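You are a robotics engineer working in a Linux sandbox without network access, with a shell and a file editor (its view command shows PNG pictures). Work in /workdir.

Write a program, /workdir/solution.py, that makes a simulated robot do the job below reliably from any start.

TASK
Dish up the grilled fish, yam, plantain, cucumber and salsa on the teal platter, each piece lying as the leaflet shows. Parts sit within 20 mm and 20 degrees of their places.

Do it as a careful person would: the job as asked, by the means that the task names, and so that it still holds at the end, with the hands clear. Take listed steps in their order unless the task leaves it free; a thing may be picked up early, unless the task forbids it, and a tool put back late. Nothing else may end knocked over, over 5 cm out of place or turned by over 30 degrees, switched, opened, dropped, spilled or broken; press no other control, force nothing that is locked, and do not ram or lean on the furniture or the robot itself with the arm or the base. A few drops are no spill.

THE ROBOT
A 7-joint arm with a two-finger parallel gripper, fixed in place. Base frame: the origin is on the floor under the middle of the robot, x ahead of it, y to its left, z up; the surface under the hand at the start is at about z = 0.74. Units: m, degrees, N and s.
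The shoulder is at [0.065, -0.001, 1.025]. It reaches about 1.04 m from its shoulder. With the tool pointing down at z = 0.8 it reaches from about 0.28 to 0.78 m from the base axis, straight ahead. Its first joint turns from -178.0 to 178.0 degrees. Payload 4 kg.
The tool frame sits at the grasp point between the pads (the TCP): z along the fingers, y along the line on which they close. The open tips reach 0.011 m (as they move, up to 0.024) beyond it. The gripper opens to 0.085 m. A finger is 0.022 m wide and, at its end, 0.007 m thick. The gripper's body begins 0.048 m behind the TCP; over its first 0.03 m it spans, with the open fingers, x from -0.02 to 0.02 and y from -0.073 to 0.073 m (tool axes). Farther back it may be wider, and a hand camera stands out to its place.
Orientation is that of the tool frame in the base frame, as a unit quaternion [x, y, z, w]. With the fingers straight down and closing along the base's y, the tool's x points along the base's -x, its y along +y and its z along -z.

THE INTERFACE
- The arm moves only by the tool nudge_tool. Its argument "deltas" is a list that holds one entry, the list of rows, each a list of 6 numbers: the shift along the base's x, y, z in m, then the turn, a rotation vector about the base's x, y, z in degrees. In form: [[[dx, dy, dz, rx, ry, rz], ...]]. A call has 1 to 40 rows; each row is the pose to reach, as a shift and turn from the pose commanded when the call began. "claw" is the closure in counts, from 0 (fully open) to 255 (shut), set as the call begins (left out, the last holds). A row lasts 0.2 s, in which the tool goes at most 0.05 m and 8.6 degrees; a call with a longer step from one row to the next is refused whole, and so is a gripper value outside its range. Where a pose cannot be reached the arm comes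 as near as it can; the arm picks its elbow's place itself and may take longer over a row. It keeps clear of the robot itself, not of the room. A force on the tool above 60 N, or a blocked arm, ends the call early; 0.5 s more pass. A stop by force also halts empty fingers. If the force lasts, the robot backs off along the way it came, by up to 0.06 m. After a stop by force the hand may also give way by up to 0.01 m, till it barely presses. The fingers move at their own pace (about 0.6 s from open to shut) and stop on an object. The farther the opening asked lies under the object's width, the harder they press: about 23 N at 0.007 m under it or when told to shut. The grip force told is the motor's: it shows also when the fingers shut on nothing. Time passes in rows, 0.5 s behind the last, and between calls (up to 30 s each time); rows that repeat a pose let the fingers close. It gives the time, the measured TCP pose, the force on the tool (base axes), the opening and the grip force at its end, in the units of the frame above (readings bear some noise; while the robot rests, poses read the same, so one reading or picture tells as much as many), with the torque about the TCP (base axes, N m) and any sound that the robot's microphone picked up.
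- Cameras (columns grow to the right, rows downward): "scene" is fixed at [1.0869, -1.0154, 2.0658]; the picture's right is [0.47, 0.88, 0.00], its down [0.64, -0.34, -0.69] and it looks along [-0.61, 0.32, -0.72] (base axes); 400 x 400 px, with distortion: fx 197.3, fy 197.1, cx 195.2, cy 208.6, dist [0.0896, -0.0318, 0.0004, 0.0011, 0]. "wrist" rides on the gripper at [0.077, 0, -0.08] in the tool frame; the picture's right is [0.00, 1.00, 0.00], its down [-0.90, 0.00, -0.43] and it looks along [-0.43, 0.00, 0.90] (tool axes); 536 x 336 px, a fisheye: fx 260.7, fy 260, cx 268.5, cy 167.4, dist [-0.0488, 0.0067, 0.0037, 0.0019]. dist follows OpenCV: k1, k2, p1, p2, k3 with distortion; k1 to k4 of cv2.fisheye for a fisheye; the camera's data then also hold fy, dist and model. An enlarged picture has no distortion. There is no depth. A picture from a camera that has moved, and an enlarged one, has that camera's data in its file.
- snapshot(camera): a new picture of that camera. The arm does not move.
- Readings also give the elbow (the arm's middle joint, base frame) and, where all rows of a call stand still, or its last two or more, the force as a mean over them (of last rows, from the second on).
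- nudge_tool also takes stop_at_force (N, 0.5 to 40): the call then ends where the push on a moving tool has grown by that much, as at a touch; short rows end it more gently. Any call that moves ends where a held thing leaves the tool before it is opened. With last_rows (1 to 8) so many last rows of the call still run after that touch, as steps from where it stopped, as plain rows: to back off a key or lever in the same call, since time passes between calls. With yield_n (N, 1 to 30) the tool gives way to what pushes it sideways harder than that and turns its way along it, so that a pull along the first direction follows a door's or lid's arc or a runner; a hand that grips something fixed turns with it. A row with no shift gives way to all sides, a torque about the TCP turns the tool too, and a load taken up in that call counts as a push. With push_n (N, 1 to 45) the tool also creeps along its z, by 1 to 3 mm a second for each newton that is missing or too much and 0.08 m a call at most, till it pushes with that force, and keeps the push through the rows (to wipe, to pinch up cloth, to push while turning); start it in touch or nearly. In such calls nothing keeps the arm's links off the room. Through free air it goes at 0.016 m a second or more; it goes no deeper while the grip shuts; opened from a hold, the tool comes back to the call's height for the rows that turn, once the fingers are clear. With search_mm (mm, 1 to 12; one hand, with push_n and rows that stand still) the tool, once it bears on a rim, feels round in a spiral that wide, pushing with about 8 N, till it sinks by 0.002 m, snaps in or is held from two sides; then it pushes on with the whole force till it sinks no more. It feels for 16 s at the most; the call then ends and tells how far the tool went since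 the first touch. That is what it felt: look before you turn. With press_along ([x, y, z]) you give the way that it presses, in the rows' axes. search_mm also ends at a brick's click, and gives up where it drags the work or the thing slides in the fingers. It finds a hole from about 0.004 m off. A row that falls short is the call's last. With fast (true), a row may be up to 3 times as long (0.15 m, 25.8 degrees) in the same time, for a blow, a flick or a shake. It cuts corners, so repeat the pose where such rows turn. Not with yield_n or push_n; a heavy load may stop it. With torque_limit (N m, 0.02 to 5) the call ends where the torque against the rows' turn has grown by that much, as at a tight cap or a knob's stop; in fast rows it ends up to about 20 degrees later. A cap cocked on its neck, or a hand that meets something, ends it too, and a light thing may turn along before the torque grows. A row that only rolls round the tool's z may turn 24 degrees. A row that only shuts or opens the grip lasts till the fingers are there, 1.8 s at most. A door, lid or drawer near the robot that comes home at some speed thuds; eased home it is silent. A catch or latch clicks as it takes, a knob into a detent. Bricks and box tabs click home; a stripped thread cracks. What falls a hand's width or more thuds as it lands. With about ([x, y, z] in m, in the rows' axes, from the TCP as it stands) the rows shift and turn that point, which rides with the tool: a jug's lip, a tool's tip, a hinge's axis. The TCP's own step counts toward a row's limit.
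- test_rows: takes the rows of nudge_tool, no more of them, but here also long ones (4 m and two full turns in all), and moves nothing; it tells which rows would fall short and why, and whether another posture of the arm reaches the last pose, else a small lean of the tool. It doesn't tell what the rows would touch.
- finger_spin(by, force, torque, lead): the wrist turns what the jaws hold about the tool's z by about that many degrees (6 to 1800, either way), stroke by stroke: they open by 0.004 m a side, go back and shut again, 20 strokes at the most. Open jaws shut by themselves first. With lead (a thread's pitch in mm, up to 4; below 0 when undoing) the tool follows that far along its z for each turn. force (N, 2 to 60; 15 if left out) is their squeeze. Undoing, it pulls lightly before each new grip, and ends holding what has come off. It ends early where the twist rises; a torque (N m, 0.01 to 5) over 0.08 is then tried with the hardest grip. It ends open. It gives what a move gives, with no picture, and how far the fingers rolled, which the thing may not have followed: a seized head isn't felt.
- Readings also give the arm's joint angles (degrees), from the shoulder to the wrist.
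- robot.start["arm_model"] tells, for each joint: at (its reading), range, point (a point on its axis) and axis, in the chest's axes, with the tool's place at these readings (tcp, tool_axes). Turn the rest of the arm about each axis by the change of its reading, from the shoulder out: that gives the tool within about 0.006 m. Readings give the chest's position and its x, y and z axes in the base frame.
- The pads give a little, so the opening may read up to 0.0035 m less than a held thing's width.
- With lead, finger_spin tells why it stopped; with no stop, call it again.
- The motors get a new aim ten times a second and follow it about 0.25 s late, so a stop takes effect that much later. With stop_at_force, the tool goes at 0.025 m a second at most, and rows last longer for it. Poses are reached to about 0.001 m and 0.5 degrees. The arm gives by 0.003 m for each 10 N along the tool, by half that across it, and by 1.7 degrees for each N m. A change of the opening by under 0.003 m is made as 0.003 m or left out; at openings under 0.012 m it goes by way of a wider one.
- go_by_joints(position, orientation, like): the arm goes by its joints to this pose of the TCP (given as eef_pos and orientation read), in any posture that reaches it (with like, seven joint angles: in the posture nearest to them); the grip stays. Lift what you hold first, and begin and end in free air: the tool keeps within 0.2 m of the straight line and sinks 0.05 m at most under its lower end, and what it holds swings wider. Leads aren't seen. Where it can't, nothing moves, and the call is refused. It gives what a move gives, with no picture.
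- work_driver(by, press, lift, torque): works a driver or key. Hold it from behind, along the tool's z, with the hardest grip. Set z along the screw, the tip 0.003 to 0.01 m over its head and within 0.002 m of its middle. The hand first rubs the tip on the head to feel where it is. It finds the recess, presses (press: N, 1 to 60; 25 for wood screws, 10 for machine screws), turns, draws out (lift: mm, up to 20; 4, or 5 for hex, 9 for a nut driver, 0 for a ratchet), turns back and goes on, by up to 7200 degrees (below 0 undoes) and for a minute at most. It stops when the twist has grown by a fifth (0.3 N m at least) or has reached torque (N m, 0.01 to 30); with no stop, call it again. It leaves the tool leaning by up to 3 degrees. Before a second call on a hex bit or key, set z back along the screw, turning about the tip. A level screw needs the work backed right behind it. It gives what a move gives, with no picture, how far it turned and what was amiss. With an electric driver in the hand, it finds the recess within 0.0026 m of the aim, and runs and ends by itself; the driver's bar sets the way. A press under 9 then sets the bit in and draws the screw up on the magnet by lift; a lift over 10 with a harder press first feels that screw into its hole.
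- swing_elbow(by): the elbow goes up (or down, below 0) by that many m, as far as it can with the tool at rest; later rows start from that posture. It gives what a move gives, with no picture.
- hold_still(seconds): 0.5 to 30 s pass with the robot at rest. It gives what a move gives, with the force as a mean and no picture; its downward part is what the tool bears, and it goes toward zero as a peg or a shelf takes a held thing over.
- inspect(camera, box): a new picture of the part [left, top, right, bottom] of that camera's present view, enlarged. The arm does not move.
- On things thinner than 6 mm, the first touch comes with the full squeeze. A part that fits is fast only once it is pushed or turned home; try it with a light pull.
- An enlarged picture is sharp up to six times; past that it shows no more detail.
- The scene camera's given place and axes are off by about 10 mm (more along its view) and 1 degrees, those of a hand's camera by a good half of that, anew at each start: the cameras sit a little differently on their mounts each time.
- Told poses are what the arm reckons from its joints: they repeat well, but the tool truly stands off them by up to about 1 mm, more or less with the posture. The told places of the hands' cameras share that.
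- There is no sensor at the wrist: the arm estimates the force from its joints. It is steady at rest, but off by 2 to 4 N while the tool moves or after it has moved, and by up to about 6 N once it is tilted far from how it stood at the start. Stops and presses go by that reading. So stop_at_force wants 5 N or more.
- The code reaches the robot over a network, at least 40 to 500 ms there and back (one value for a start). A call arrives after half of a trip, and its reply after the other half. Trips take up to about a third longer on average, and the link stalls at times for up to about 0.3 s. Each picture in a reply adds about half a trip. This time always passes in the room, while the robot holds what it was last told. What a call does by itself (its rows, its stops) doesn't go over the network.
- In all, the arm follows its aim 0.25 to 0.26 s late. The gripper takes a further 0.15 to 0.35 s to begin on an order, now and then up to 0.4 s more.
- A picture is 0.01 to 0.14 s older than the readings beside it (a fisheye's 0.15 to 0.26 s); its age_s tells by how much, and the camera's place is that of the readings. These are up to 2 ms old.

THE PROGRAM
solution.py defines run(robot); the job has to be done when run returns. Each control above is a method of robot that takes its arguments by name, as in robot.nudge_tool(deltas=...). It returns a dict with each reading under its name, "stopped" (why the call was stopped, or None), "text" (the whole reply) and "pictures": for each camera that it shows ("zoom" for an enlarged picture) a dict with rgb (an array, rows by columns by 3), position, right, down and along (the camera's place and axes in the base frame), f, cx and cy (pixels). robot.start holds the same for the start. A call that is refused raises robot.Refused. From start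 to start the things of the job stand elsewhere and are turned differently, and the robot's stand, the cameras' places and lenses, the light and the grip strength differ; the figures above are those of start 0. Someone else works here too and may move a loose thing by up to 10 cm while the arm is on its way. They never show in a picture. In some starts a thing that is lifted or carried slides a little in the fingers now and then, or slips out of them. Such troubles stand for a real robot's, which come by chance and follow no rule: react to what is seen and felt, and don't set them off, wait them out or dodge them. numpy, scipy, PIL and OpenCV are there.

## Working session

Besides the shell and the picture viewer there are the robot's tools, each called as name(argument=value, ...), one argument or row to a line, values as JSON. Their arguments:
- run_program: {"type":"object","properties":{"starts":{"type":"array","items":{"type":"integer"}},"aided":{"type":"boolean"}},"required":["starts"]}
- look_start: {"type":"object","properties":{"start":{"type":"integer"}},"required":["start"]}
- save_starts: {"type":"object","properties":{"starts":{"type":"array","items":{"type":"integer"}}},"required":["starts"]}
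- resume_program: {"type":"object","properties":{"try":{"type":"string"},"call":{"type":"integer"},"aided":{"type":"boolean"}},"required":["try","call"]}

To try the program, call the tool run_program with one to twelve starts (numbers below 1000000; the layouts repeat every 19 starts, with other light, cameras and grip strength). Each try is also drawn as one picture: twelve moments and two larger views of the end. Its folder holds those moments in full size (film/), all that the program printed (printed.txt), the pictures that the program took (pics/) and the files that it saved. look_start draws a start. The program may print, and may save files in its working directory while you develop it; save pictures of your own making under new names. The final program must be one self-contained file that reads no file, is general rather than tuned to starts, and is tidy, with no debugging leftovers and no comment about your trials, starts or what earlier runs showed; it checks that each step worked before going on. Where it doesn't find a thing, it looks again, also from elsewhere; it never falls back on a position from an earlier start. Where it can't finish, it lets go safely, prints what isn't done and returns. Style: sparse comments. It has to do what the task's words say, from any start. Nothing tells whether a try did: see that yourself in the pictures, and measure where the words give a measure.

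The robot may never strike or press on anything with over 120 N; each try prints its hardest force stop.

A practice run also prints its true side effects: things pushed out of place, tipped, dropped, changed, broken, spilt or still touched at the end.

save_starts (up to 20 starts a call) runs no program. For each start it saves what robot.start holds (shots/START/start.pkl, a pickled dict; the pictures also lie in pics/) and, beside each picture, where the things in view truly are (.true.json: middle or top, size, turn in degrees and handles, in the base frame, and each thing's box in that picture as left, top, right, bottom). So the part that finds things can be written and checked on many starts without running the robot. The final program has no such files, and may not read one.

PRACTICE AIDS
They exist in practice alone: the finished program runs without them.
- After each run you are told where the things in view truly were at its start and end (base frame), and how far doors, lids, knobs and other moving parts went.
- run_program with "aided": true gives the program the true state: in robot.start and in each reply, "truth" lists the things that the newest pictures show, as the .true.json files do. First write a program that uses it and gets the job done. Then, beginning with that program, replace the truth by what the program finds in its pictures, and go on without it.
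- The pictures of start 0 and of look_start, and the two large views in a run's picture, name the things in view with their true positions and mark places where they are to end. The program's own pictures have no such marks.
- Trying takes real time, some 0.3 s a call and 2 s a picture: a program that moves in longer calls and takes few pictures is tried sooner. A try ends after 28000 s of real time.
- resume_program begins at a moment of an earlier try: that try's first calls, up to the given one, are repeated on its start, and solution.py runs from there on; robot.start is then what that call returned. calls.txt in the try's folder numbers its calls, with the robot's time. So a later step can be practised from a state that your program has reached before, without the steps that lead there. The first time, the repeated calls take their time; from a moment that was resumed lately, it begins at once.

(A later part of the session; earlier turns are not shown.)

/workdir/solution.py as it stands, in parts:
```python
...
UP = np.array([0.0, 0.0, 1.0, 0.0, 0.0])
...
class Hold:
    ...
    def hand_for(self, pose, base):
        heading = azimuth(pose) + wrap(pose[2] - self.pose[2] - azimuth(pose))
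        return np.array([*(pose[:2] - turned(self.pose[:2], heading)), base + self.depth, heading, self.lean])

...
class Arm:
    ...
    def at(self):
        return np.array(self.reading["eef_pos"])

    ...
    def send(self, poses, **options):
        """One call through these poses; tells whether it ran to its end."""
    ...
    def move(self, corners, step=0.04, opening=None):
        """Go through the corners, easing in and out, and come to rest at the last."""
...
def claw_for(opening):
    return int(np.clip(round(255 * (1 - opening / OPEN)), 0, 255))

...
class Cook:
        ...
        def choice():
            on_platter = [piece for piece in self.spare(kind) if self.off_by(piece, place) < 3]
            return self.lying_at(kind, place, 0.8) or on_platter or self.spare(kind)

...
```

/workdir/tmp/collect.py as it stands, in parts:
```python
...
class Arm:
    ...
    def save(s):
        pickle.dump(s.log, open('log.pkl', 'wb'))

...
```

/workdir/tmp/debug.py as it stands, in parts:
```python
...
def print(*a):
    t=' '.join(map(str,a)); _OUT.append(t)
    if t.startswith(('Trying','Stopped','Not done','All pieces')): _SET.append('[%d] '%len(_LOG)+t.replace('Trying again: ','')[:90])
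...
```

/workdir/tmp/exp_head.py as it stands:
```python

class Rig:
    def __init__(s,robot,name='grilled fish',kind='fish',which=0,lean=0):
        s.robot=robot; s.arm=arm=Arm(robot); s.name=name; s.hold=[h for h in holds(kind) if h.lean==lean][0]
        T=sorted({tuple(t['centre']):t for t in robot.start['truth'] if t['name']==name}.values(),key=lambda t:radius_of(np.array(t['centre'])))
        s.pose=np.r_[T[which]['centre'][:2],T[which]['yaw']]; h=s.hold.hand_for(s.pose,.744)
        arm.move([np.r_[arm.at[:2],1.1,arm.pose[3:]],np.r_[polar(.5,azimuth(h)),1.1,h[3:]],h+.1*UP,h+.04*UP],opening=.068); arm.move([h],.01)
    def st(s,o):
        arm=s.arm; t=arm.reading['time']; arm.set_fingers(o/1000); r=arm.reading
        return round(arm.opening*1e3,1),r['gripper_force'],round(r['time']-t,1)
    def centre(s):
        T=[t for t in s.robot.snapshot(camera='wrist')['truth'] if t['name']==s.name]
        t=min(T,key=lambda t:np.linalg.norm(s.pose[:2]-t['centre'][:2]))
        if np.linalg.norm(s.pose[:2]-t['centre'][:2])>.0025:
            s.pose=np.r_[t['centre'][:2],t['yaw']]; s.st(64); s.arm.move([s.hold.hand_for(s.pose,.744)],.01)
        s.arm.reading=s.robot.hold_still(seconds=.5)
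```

View /workdir/tmp/l.png

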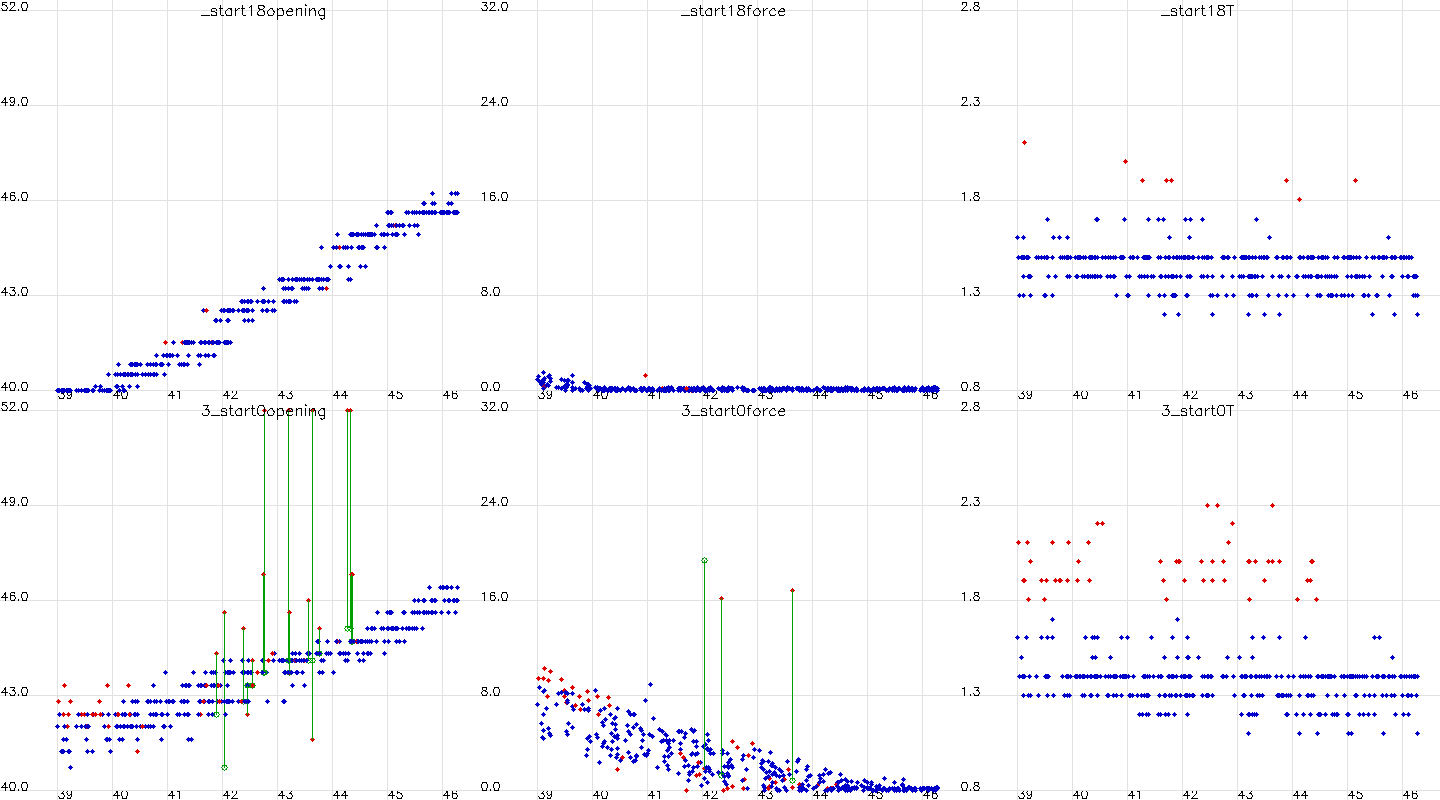

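```bash
cd /workdir; cat >> tmp/exp_head.py <<'E'

def series(robot,which,ask,start,n,prev=None):
    if prev: prev.arm.move([prev.arm.pose+.08*UP]); robot.start={**prev.arm.reading,'truth':robot.start['truth']}
    g=Rig(robot,which=which,lean=(6,18)[which]); R=[]; bad=0
    for i in range(n):
        R.append(g.st(ask)); g.st(start)
        bad+=R[-1][0]+R[-1][1]/2.4<53.2
        if bad>=2: break
    A=np.array(R); W=A[:,0]+A[:,1]/2.4
    print('ask',ask,'n',len(R),'first',R[:2],'W',W[::max(1,len(W)//6)].round(1),'long',int((A[:,2]>1.75).sum()),'last',R[-3:])
    return g
E
cat src/[a-z]_*.py tmp/exp_head.py > solution.py; cat >> solution.py <<'E'

def run(robot):
    g=series(robot,0,51.6,66,40)
    g=series(robot,1,50.6,66,40,g)
    print('shut',g.arm.move([g.arm.pose+.08*UP]),g.st(0))
E
```

```text
(no output)
```

run_program(
  starts=[18,1,0,2],
  aided=true,
)

```text
start 18: the program crashed; ended at 27 s after 9 calls; force stops 0; side effects: dish fish1 broken; picture: runs/025_start18/film.png
truly, at the start (base frame, m): teal platter middle [0.492, 0.334, 0.749], turned -131.0 degrees; grilled fish middle [0.816, 0.172, 0.755], turned -44.0 degrees; grilled fish middle [0.76, 0.114, 0.755], turned -44.0 degrees; yam slice middle [0.403, 0.746, 0.749], turned -148.0 degrees; yam slice middle [0.429, 0.588, 0.753], turned -89.0 degrees; yam slice middle [0.283, 0.611, 0.753], turned -45.0 degrees; yam slice middle [0.219, 0.68, 0.749], turned 70.0 degrees; plantain slice middle [0.219, 0.571, 0.752], turned 45.0 degrees; plantain slice middle [0.288, 0.508, 0.752], turned 107.0 degrees; plantain slice middle [0.229, 0.372, 0.748], turned 144.0 degrees; plantain slice middle [0.186, 0.507, 0.752], turned -45.0 degrees; plantain slice middle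 [0.274, 0.425, 0.752], turned 8.0 degrees; salsa pot middle [0.645, 0.098, 0.765], turned 81.0 degrees; white tray middle [0.289, 0.553, 0.746], turned -45.0 degrees
truly, at the end (base frame, m): teal platter middle [0.492, 0.334, 0.749], turned -131.0 degrees; grilled fish middle [0.816, 0.172, 0.755], turned -44.0 degrees; grilled fish middle [0.76, 0.113, 0.755], turned -43.0 degrees; cucumber slice middle [0.747, 0.026, 0.752], turned -44.0 degrees; cucumber slice middle [0.704, -0.019, 0.752], turned -44.0 degrees; salsa pot middle [0.645, 0.098, 0.765], turned 81.0 degrees; red tray middle [0.744, 0.095, 0.746], turned -44.0 degrees; orange napkin middle [1.053, 0.24, 0.759], its own corners [[1.072, 0.309, 0.758], [1.181, 0.246, 0.761], [1.123, 0.141, 0.741], [0.924, 0.26, 0.741]], 38% lying open
ask 51.6 n 2 first [(51.7, 0.2, 2.2), (51.7, 0.0, 1.5)] W [51.8 51.7] long 1 last [(51.7, 0.2, 2.2), (51.7, 0.0, 1.5)]
Traceback (most recent call last):
  File "solution.py", line 1230, in run
    g=series(robot,1,50.6,66,40,g)
  File "solution.py", line 1219, in series
    g=Rig(robot,which=which,lean=(6,18)[which]); R=[]; bad=0
  File "solution.py", line 1206, in __init__
    arm.move([np.r_[arm.at[:2],1.1,arm.pose[3:]],np.r_[polar(.5,azimuth(h)),1.1,h[3:]],h+.1*UP,h+.04*UP],opening=.068); arm.move([h],.01)
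    ~~~~~~~~^^^^^^^^^^^^^^^^^^^^^^^^^^^^^^^^^^^^^^^^^^^^^^^^^^^^^^^^^^^^^^^^^^^^^^^^^^^^^^^^^^^^^^^^^^^^^^^^^^^^^^^^^^
  File "solution.py", line 882, in move
    raise Setback(f"the arm stopped short ({self.reading['stopped']})")
<run_path>.Setback: the arm stopped short (None)

start 1: the program ran to its end; ended at 298 s after 168 calls; force stops 0; side effects: none; picture: runs/025_start1/film.png
truly, at the start (base frame, m): teal platter middle [0.43, 0.302, 0.749], turned -37.0 degrees; grilled fish middle [0.719, 0.13, 0.755], turned -45.0 degrees; grilled fish middle [0.662, 0.073, 0.755], turned -45.0 degrees; yam slice middle [0.221, 0.583, 0.753], turned -82.0 degrees; yam slice middle [0.398, 0.651, 0.749], turned -119.0 degrees; yam slice middle [0.121, 0.676, 0.749], turned -125.0 degrees; yam slice middle [0.261, 0.507, 0.753], turned -31.0 degrees; plantain slice middle [0.113, 0.536, 0.752], turned 45.0 degrees; plantain slice middle [0.17, 0.498, 0.752], turned -42.0 degrees; plantain slice middle [0.201, 0.448, 0.752], turned 45.0 degrees; plantain slice middle [0.077, 0.46, 0.752], turned -125.0 degrees; plantain slice middle [0.136, 0.415, 0.752], turned -45.0 degrees; cucumber slice middle [0.646, -0.014, 0.752], turned -45.0 degrees; cucumber slice middle [0.615, -0.061, 0.752], turned 97.0 degrees; salsa pot middle [0.537, -0.009, 0.765], turned -22.0 degrees; fish platter leaflet middle [0.676, 0.461, 0.873], turned -46.0 degrees
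truly, at the end (base frame, m): teal platter middle [0.43, 0.302, 0.749], turned -37.0 degrees; grilled fish middle [0.723, 0.125, 0.755], turned -46.0 degrees; grilled fish middle [0.664, 0.071, 0.755], turned -45.0 degrees; cucumber slice middle [0.647, -0.014, 0.752], turned -45.0 degrees; cucumber slice middle [0.615, -0.061, 0.752], turned 97.0 degrees; salsa pot middle [0.537, -0.009, 0.765], turned -22.0 degrees; red tray middle [0.645, 0.055, 0.746], turned -45.0 degrees; orange napkin middle [0.947, 0.204, 0.759], its own corners [[0.966, 0.273, 0.758], [1.075, 0.211, 0.761], [1.017, 0.105, 0.741], [0.818, 0.224, 0.741]], 38% lying open; fish platter leaflet middle [0.676, 0.461, 0.873], turned -46.0 degrees
ask 51.6 n 40 first [(53.2, 6.7, 1.9), (53.6, 5.8, 1.8)] W [56.  55.9 56.1 56.1 56.  55.9 56. ] long 9 last [(53.6, 6.0, 1.7), (53.2, 6.2, 1.8), (53.6, 5.7, 1.7)]
ask 50.6 n 40 first [(52.4, 7.6, 1.5), (52.1, 7.5, 1.6)] W [55.6 55.2 55.1 55.2 54.9 55.3 54.9] long 8 last [(52.4, 6.1, 1.7), (52.4, 6.0, 1.8), (52.4, 7.2, 1.6)]
shut None (0.0, 32.1, 1.9)

start 0: the program crashed; ended at 142 s after 85 calls; force stops 0; side effects: none; picture: runs/025_start0/film.png
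truly, at the start (base frame, m): teal platter middle [0.437, 0.373, 0.749], turned -46.0 degrees; grilled fish middle [0.754, 0.236, 0.755], turned -45.0 degrees; grilled fish middle [0.697, 0.179, 0.755], turned -45.0 degrees; yam slice middle [0.287, 0.7, 0.753], turned 42.0 degrees; yam slice middle [0.351, 0.663, 0.753], turned -137.0 degrees; yam slice middle [0.315, 0.865, 0.749], turned -11.0 degrees; plantain slice middle [0.148, 0.642, 0.752], turned 45.0 degrees; plantain slice middle [0.192, 0.598, 0.752], turned 45.0 degrees; plantain slice middle [0.236, 0.554, 0.752], turned 45.0 degrees; plantain slice middle [0.091, 0.573, 0.752], turned -101.0 degrees; plantain slice middle [0.172, 0.521, 0.752], turned -45.0 degrees; cucumber slice middle [0.638, 0.048, 0.752], turned -45.0 degrees; salsa pot middle [0.576, 0.109, 0.765], turned -104.0 degrees; white tray middle [0.218, 0.624, 0.746], turned -45.0 degrees
truly, at the end (base frame, m): teal platter middle [0.437, 0.373, 0.749], turned -46.0 degrees; grilled fish middle [0.754, 0.236, 0.755], turned -45.0 degrees; grilled fish middle [0.698, 0.179, 0.755], turned -45.0 degrees; yam slice middle [0.287, 0.7, 0.753], turned 42.0 degrees; yam slice middle [0.351, 0.663, 0.753], turned -137.0 degrees; yam slice middle [0.309, 0.609, 0.753], turned 47.0 degrees; plantain slice middle [0.192, 0.598, 0.752], turned 45.0 degrees; plantain slice middle [0.236, 0.554, 0.752], turned 45.0 degrees; plantain slice middle [0.091, 0.573, 0.752], turned -101.0 degrees; plantain slice middle [0.172, 0.521, 0.752], turned -45.0 degrees; cucumber slice middle [0.672, 0.1, 0.752], turned 140.0 degrees; cucumber slice middle [0.638, 0.048, 0.752], turned -45.0 degrees; salsa pot middle [0.576, 0.109, 0.765], turned -104.0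 degrees; red tray middle [0.68, 0.161, 0.746], turned -45.0 degrees
ask 51.6 n 40 first [(54.0, 6.0, 1.9), (53.6, 5.6, 2.0)] W [56.5 56.1 56.3 56.  56.6 56.6 56.5] long 23 last [(53.6, 5.6, 2.0), (54.0, 6.0, 1.4), (54.0, 5.5, 1.4)]
Traceback (most recent call last):
  File "solution.py", line 1230, in run
    g=series(robot,1,50.6,66,40,g)
  File "solution.py", line 1219, in series
    g=Rig(robot,which=which,lean=(6,18)[which]); R=[]; bad=0
  File "solution.py", line 1206, in __init__
    arm.move([np.r_[arm.at[:2],1.1,arm.pose[3:]],np.r_[polar(.5,azimuth(h)),1.1,h[3:]],h+.1*UP,h+.04*UP],opening=.068); arm.move([h],.01)
    ~~~~~~~~^^^^^^^^^^^^^^^^^^^^^^^^^^^^^^^^^^^^^^^^^^^^^^^^^^^^^^^^^^^^^^^^^^^^^^^^^^^^^^^^^^^^^^^^^^^^^^^^^^^^^^^^^^
  File "solution.py", line 882, in move
    raise Setback(f"the arm stopped short ({self.reading['stopped']})")
<run_path>.Setback: the arm stopped short (None)

start 2: the program crashed; ended at 42 s after 19 calls; force stops 0; side effects: dish fish1 broken; picture: runs/025_start2/film.png
truly, at the start (base frame, m): teal platter middle [0.523, 0.378, 0.749], turned -47.0 degrees; grilled fish middle [0.789, 0.201, 0.755], turned -45.0 degrees; grilled fish middle [0.733, 0.144, 0.755], turned -45.0 degrees; yam slice middle [0.359, 0.746, 0.749], turned -1.0 degrees; yam slice middle [0.388, 0.608, 0.753], turned -31.0 degrees; yam slice middle [0.247, 0.646, 0.753], turned -45.0 degrees; yam slice middle [0.331, 0.557, 0.753], turned -67.0 degrees; plantain slice middle [0.184, 0.607, 0.752], turned 45.0 degrees; plantain slice middle [0.228, 0.563, 0.752], turned 45.0 degrees; plantain slice middle [0.215, 0.386, 0.748], turned 129.0 degrees; plantain slice middle [0.142, 0.531, 0.752], turned 117.0 degrees; plantain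 slice middle [0.194, 0.474, 0.752], turned -127.0 degrees; cucumber slice middle [0.717, 0.057, 0.752], turned -45.0 degrees; cucumber slice middle [0.673, 0.013, 0.752], turned -45.0 degrees; salsa pot middle [0.636, 0.128, 0.765], turned -45.0 degrees; red tray middle [0.716, 0.126, 0.746], turned -45.0 degrees
truly, at the end (base frame, m): teal platter middle [0.523, 0.378, 0.749], turned -47.0 degrees; grilled fish middle [0.789, 0.201, 0.755], turned -45.0 degrees; grilled fish middle [0.733, 0.144, 0.755], turned -45.0 degrees; yam slice middle [0.388, 0.608, 0.753], turned -31.0 degrees; yam slice middle [0.331, 0.557, 0.753], turned -67.0 degrees; plantain slice middle [0.215, 0.386, 0.748], turned 129.0 degrees; cucumber slice middle [0.717, 0.057, 0.752], turned -45.0 degrees; cucumber slice middle [0.673, 0.013, 0.752], turned -45.0 degrees; salsa pot middle [0.636, 0.128, 0.765], turned -45.0 degrees; red tray middle [0.716, 0.126, 0.746], turned -45.0 degrees; orange napkin middle [1.018, 0.275, 0.759], its own corners [[1.037, 0.344, 0.758], [1.146, 0.281, 0.761], [1.088, 0.176, 0.741], [0.889, 0.295, 0.741]], 38% lying open; fish platter leaflet middle [0.748, 0.535, 0.873], turned -49.0 degrees
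ask 51.6 n 7 first [(51.4, 5.9, 2.0), (52.5, 3.1, 1.5)] W [53.9 53.8 54.2 54.2 54.2 52.2 52.2] long 2 last [(52.2, 4.9, 1.6), (52.2, 0.1, 2.0), (52.2, 0.1, 1.5)]
Traceback (most recent call last):
  File "solution.py", line 1230, in run
    g=series(robot,1,50.6,66,40,g)
  File "solution.py", line 1219, in series
    g=Rig(robot,which=which,lean=(6,18)[which]); R=[]; bad=0
  File "solution.py", line 1206, in __init__
    arm.move([np.r_[arm.at[:2],1.1,arm.pose[3:]],np.r_[polar(.5,azimuth(h)),1.1,h[3:]],h+.1*UP,h+.04*UP],opening=.068); arm.move([h],.01)
    ~~~~~~~~^^^^^^^^^^^^^^^^^^^^^^^^^^^^^^^^^^^^^^^^^^^^^^^^^^^^^^^^^^^^^^^^^^^^^^^^^^^^^^^^^^^^^^^^^^^^^^^^^^^^^^^^^^
  File "solution.py", line 882, in move
    raise Setback(f"the arm stopped short ({self.reading['stopped']})")
<run_path>.Setback: the arm stopped short (None)
```

```bash
cd /workdir; sed -i 's/np.r_\[arm.at\[:2\],1.1,arm.pose\[3:\]\],np.r_\[polar(.5,azimuth(h)),1.1,h\[3:\]\],h+.1\*UP/np.r_[polar(.5,azimuth(arm.at)),.95,arm.pose[3:]],np.r_[polar(.5,azimuth(h)),.95,h[3:]],h+.07*UP/' tmp/exp_head.py
cat src/[a-z]_*.py tmp/exp_head.py > solution.py; cat >> solution.py <<'E'

def run(robot):
    g=Rig(robot,lean=6); arm=g.arm; h=g.hold.hand_for(g.pose,.744)
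    for ask in (56,55.3,54.6,54,53.4,52.8):
        out=[]
        for rep in range(5):
            arm.move([h+.012*UP],.01); a=g.st(ask)
            arm.send(np.linspace(h+.012*UP,h,7)[1:].tolist() and list(np.linspace(h+.012*UP,h,7)[1:])+[h,h]); r=arm.reading
            b=(r['gripper_width']*1e3,r['gripper_force'],r['ft_force'][2],(arm.at[2]-h[2])*1e3)
            r=robot.hold_still(seconds=1.5); arm.reading=r
            ok=arm.send([h+.005*UP,h+.012*UP,h+.02*UP,h+.02*UP]); f=arm.reading['gripper_force']
            arm.move([h],.01); g.st(64)
            out.append('%.1f>%.1f@%.1f z%.1f/%.1f,%.1f@%.1f,%s%.1f'%(a[0],*b,r['gripper_width']*1e3,r['gripper_force'],'' if ok else 'X',f))
        print(ask,' | '.join(out))
E
```

```text
(no output)
```

run_program(
  starts=[18],
  aided=true,
)

```text
start 18: the program ran to its end; ended at 398 s after 213 calls; force stops 0; side effects: dish fish1 broken; picture: runs/026_start18/film.png
truly, at the start (base frame, m): teal platter middle [0.492, 0.334, 0.749], turned -131.0 degrees; grilled fish middle [0.816, 0.172, 0.755], turned -44.0 degrees; grilled fish middle [0.76, 0.114, 0.755], turned -44.0 degrees; yam slice middle [0.403, 0.746, 0.749], turned -148.0 degrees; yam slice middle [0.429, 0.588, 0.753], turned -89.0 degrees; yam slice middle [0.283, 0.611, 0.753], turned -45.0 degrees; yam slice middle [0.219, 0.68, 0.749], turned 70.0 degrees; plantain slice middle [0.219, 0.571, 0.752], turned 45.0 degrees; plantain slice middle [0.288, 0.508, 0.752], turned 107.0 degrees; plantain slice middle [0.229, 0.372, 0.748], turned 144.0 degrees; plantain slice middle [0.186, 0.507, 0.752], turned -45.0 degrees; plantain slice middle [0.274, 0.425, 0.752], turned 8.0 degrees; salsa pot middle [0.645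, 0.098, 0.765], turned 81.0 degrees; white tray middle [0.289, 0.553, 0.746], turned -45.0 degrees
truly, at the end (base frame, m): teal platter middle [0.492, 0.334, 0.749], turned -131.0 degrees; grilled fish middle [0.816, 0.172, 0.755], turned -44.0 degrees; grilled fish middle [0.771, 0.103, 0.755], turned -45.0 degrees; cucumber slice middle [0.747, 0.026, 0.752], turned -44.0 degrees; cucumber slice middle [0.704, -0.019, 0.752], turned -44.0 degrees; salsa pot middle [0.645, 0.098, 0.765], turned 81.0 degrees; red tray middle [0.744, 0.095, 0.746], turned -44.0 degrees; orange napkin middle [1.053, 0.24, 0.759], its own corners [[1.072, 0.309, 0.758], [1.181, 0.246, 0.761], [1.123, 0.141, 0.741], [0.924, 0.26, 0.741]], 38% lying open; fish platter leaflet middle [0.713, 0.565, 0.873], turned -44.0 degrees
56 56.4>56.8@1.7 z2.3/0.1,56.4@0.5,0.0 | 55.8>55.8@0.2 z1.2/1.3,55.8@0.5,0.0 | 55.8>56.1@0.6 z2.2/0.0,56.1@0.3,0.1 | 56.1>56.4@0.0 z0.0/-0.8,56.4@0.0,0.1 | 55.8>55.8@0.4 z1.6/0.3,55.8@0.4,0.0
55.3 55.1>55.1@0.0 z0.3/-0.2,55.1@0.2,0.0 | 55.1>55.8@0.7 z1.4/0.1,55.8@1.0,0.1 | 54.7>54.7@0.4 z1.9/-0.6,55.1@0.1,0.1 | 55.8>55.8@0.4 z1.1/-1.4,55.8@0.3,0.0 | 54.7>55.1@0.8 z-0.1/-0.7,55.1@0.5,0.0
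54.6 54.4>56.4@3.6 z0.6/-0.9,54.4@4.0,3.5 | 54.1>54.1@0.3 z0.4/0.4,54.1@0.3,0.2 | 54.4>54.4@0.1 z0.7/-0.4,54.4@0.2,0.1 | 54.7>55.1@4.4 z0.4/-1.1,54.7@2.6,2.3 | 54.7>56.8@3.2 z0.8/0.7,54.7@0.1,0.0
54 54.1>54.1@0.0 z1.3/0.3,54.1@0.0,0.1 | 54.1>54.1@0.1 z2.2/0.2,54.1@0.0,0.0 | 54.1>54.1@0.1 z0.1/-0.1,54.1@0.0,0.0 | 54.1>54.1@0.1 z0.0/-0.2,54.1@0.0,0.1 | 54.1>54.1@0.1 z0.9/0.4,54.1@0.0,0.0
53.4 54.1>54.1@0.1 z1.8/-0.4,54.1@0.0,0.0 | 54.1>54.1@0.0 z0.6/-0.3,54.1@0.1,0.1 | 54.1>54.1@0.1 z1.0/-0.1,54.1@0.1,0.1 | 54.1>54.1@0.2 z0.3/0.0,54.1@0.0,0.1 | 54.1>54.1@0.0 z0.2/0.1,54.1@0.1,0.2
52.8 52.7>52.7@0.0 z0.3/-0.1,52.7@0.0,0.1 | 52.7>52.7@0.0 z1.0/-0.2,52.7@0.0,0.0 | 52.7>53.0@0.0 z0.8/0.1,53.0@0.1,0.2 | 53.0>53.0@0.2 z1.5/-0.3,53.0@0.5,0.1 | 52.7>52.7@0.1 z0.2/0.5,52.7@0.1,0.0
```

```bash
cd /workdir; cat src/[a-z]_*.py tmp/exp_head.py > solution.py; cat >> solution.py <<'E'

def run(robot):
    import pickle
    robot.start['truth']=[dict(name='c',centre=[.704,-.019,.75],yaw=30)]
    g=Rig(robot,'c','cucumber'); arm=g.arm; D=[]; rng=np.random.default_rng(1); sg=1
    try:
      for i in range(330):
        ask=(36,32.3,31.7,31.1,30.2)[i%5]+rng.uniform(-.3,.3); n=int(rng.choice([1,1,1,2,2,3,4,5,6,7])); g.st(rng.uniform(40,46)); sg=-sg; a=arm.reading
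        r=robot.nudge_tool(deltas=[[[0,0,0,0,0,sg*1.0*(k+1)] for k in range(n)]],claw=claw_for(ask/1000))
        r2=robot.hold_still(seconds=.5); 
        r3=robot.nudge_tool(deltas=[[[0,0,0,0,0,-sg*n/2],[0,0,0,0,0,-sg*n]]]); arm.reading=r3
        D.append((ask,n,a['gripper_width']*1e3,[(q['time']-a['time'],q['gripper_width']*1e3,q['gripper_force']) for q in (r,r2,r3)]))
    finally: pickle.dump(D,open('D.pkl','wb'))
E
```

```text
(no output)
```

resume_program(
  try="015_start18",
  call=1,
)

```text
start 18: the program ran to its end; ended at 1749 s after 1323 calls; force stops 0; side effects: dish cucumber1 is still touched; picture: runs/027_start18/film.png
truly, at the start (base frame, m): teal platter middle [0.492, 0.334, 0.749], turned -131.0 degrees; grilled fish middle [0.816, 0.172, 0.755], turned -44.0 degrees; grilled fish middle [0.76, 0.114, 0.755], turned -44.0 degrees; yam slice middle [0.403, 0.746, 0.749], turned -148.0 degrees; yam slice middle [0.429, 0.588, 0.753], turned -89.0 degrees; yam slice middle [0.283, 0.611, 0.753], turned -45.0 degrees; yam slice middle [0.219, 0.68, 0.749], turned 70.0 degrees; plantain slice middle [0.219, 0.571, 0.752], turned 45.0 degrees; plantain slice middle [0.288, 0.508, 0.752], turned 107.0 degrees; plantain slice middle [0.229, 0.372, 0.748], turned 144.0 degrees; plantain slice middle [0.186, 0.507, 0.752], turned -45.0 degrees; plantain slice middle [0.274, 0.425, 0.752], turned 8.0 degrees; salsa pot middle [0.645, 0.098, 0.765], turned 81.0 degrees; white tray middle [0.289, 0.553, 0.746], turned -45.0 degrees
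truly, at the end (base frame, m): teal platter middle [0.492, 0.334, 0.749], turned -131.0 degrees; grilled fish middle [0.816, 0.172, 0.755], turned -44.0 degrees; grilled fish middle [0.761, 0.114, 0.755], turned -44.0 degrees; cucumber slice middle [0.747, 0.026, 0.752], turned -44.0 degrees; cucumber slice middle [0.717, -0.011, 0.752], turned -50.0 degrees; salsa pot middle [0.645, 0.098, 0.765], turned 81.0 degrees; red tray middle [0.744, 0.095, 0.746], turned -44.0 degrees; orange napkin middle [1.053, 0.24, 0.759], its own corners [[1.072, 0.309, 0.758], [1.181, 0.246, 0.761], [1.123, 0.141, 0.741], [0.924, 0.26, 0.741]], 38% lying open
```

```bash
cd /workdir; cat > tmp/h2.py <<'E'
import pickle,sys,numpy as np,cv2
from PIL import Image
D=pickle.load(open(sys.argv[1]+'/D.pkl','rb')); rows=[]
for j,lo,hi in ((1,-4,10),(2,0,32)):
    P=[]
    for k in range(5):
        im=np.full((330,300,3),255,np.uint8); X=lambda t:int(20+(t-1)/4.5*275); Y=lambda v:int(320-(np.clip(v,lo,hi)-lo)/(hi-lo)*310)
        for t in range(1,6): cv2.line(im,(X(t),0),(X(t),330),(225,)*3); cv2.putText(im,str(t),(X(t),328),0,.4,0)
        for v in range(lo,hi+1,2 if j==1 else 4): cv2.line(im,(0,Y(v)),(300,Y(v)),(225,)*3); cv2.putText(im,str(v),(0,Y(v)),0,.35,0)
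        for ask,n,s,R in D[k::5]:
            pts=[(X(r[0])+np.random.randint(-2,3),Y(r[j]-ask*(j==1))) for r in R]
            odd=np.ptp([r[1] for r in R])>1.2 or np.ptp([r[2] for r in R])>4
            if odd: cv2.polylines(im,[np.array(pts)],False,(230,120,120))
            for p,c in zip(pts,[(0,0,220),(0,160,0),(0,0,0)]): cv2.circle(im,p,2,c,-1)
        cv2.putText(im,'%.1f'%np.mean([d[0] for d in D[k::5]]),(130,15),0,.5,0); P.append(im)
    rows.append(np.hstack(P))
Image.fromarray(np.vstack(rows)).save('tmp/l.png')
E
python tmp/h2.py runs/027_start18
```

```text
(no output)
```

View /workdir/tmp/l.png

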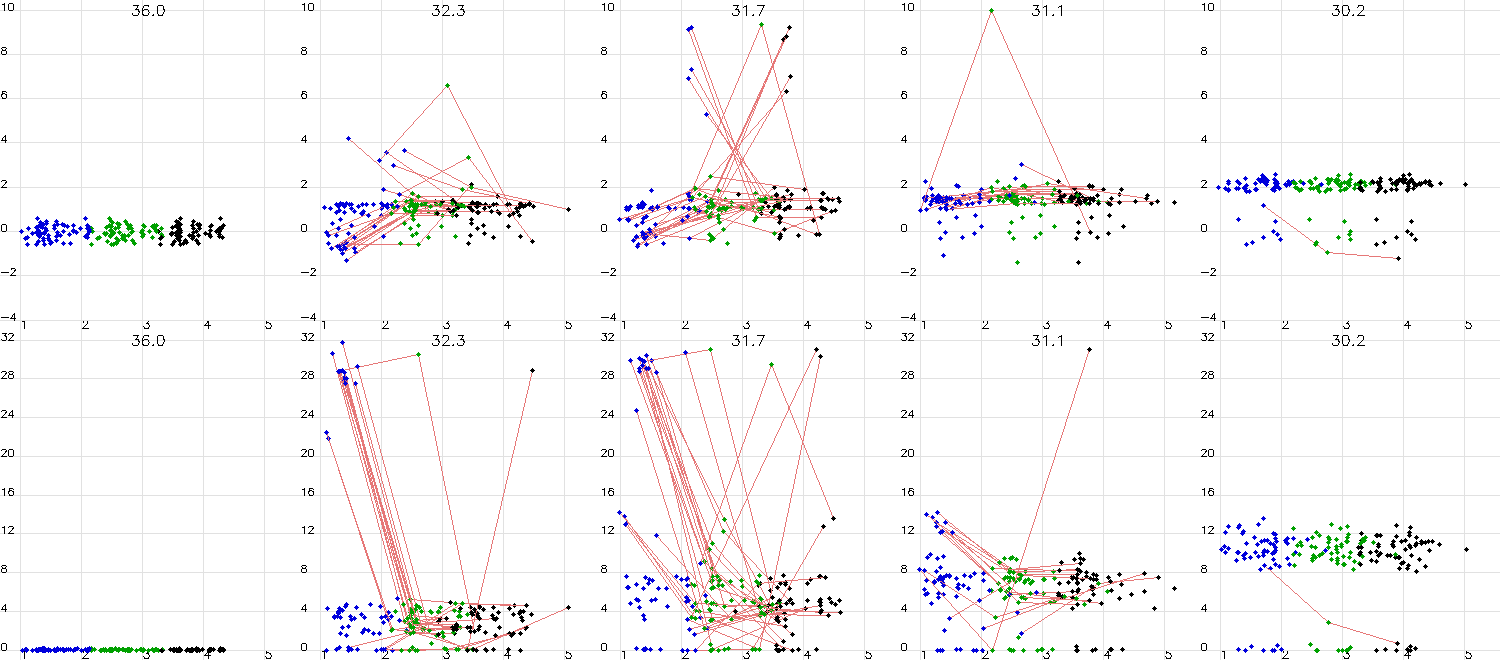

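```bash
cd /workdir; python - <<'E'
import pickle,numpy as np,cv2
from PIL import Image
D=pickle.load(open('runs/027_start18/D.pkl','rb'))
last=max(i for i,d in enumerate(D) if i%5==4 and d[3][0][2]>7); print(last)
D=D[:last]
for n in (1,2,3,4,5,6,7):
    print(n,' '.join('%.1f:%.0f'%(a,R[0][2]) for a,m,s,R in sorted(D) if m==n and a<34 and (n<4 or R[0][2]>12.5)))
im=np.full((500,1200,3),255,np.uint8)
for a,n,s,R in D:
    if a>34:
        cv2.circle(im,(int(620+(s-a-3)*70),int(250-(R[0][1]-a)*250)),3,(0,0,0),-1); continue
    if n>3: continue
    F=R[0][2]; c=(220,0,0) if F>20 else (230,160,0) if F>11.5 and a>30.7 else (0,0,220)
    cv2.circle(im,(int(20+(s-39.5)*80),int(480-(a-29.8)*160)),4,c,-1)
Image.fromarray(im).save('tmp/l.png')
E
```

```text
289
1 29.9:12 30.1:13 30.1:13 30.2:12 30.3:10 30.3:9 30.4:10 30.4:9 30.4:11 30.5:10 30.9:13 30.9:8 30.9:9 30.9:13 30.9:14 30.9:13 31.0:8 31.0:2 31.0:7 31.0:8 31.1:6 31.2:7 31.2:8 31.3:12 31.3:5 31.4:7 31.4:8 31.4:4 31.4:5 31.5:5 31.5:6 31.6:29 31.7:30 31.7:29 31.7:30 31.8:30 31.8:30 31.8:30 31.9:29 31.9:30 31.9:29 31.9:3 32.0:29 32.0:4 32.0:4 32.0:4 32.0:4 32.1:4 32.1:32 32.2:29 32.2:4 32.3:29 32.3:29 32.4:28 32.4:28 32.4:29 32.4:2 32.4:3 32.6:2 32.6:28 32.6:28
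2 29.9:12 30.0:11 30.0:11 30.0:9 30.1:13 30.1:10 30.1:12 30.1:12 30.2:13 30.3:10 30.4:10 30.4:8 30.4:11 30.4:10 30.5:9 30.5:11 30.8:14 30.9:10 31.0:6 31.0:7 31.1:6 31.1:8 31.1:3 31.1:6 31.2:6 31.2:7 31.2:7 31.3:6 31.3:12 31.3:8 31.3:6 31.3:8 31.5:6 31.5:5 31.5:6 31.6:6 31.6:8 31.7:14 31.8:13 31.8:14 31.8:13 32.1:3 32.2:4 32.2:4 32.4:22 32.4:28 32.4:3 32.5:22 32.5:0 32.6:29
3 29.9:11 30.0:10 30.2:11 30.4:9 30.4:10 30.8:10 31.0:7 31.1:6 31.1:7 31.3:7 31.3:12 31.4:5 31.4:14 31.5:5 31.5:7 31.7:30 31.7:25 32.1:4 32.1:4 32.2:4 32.2:3 32.3:29 32.4:2 32.4:31
4 31.8:29
5 29.9:14
6 
7 31.9:31
```

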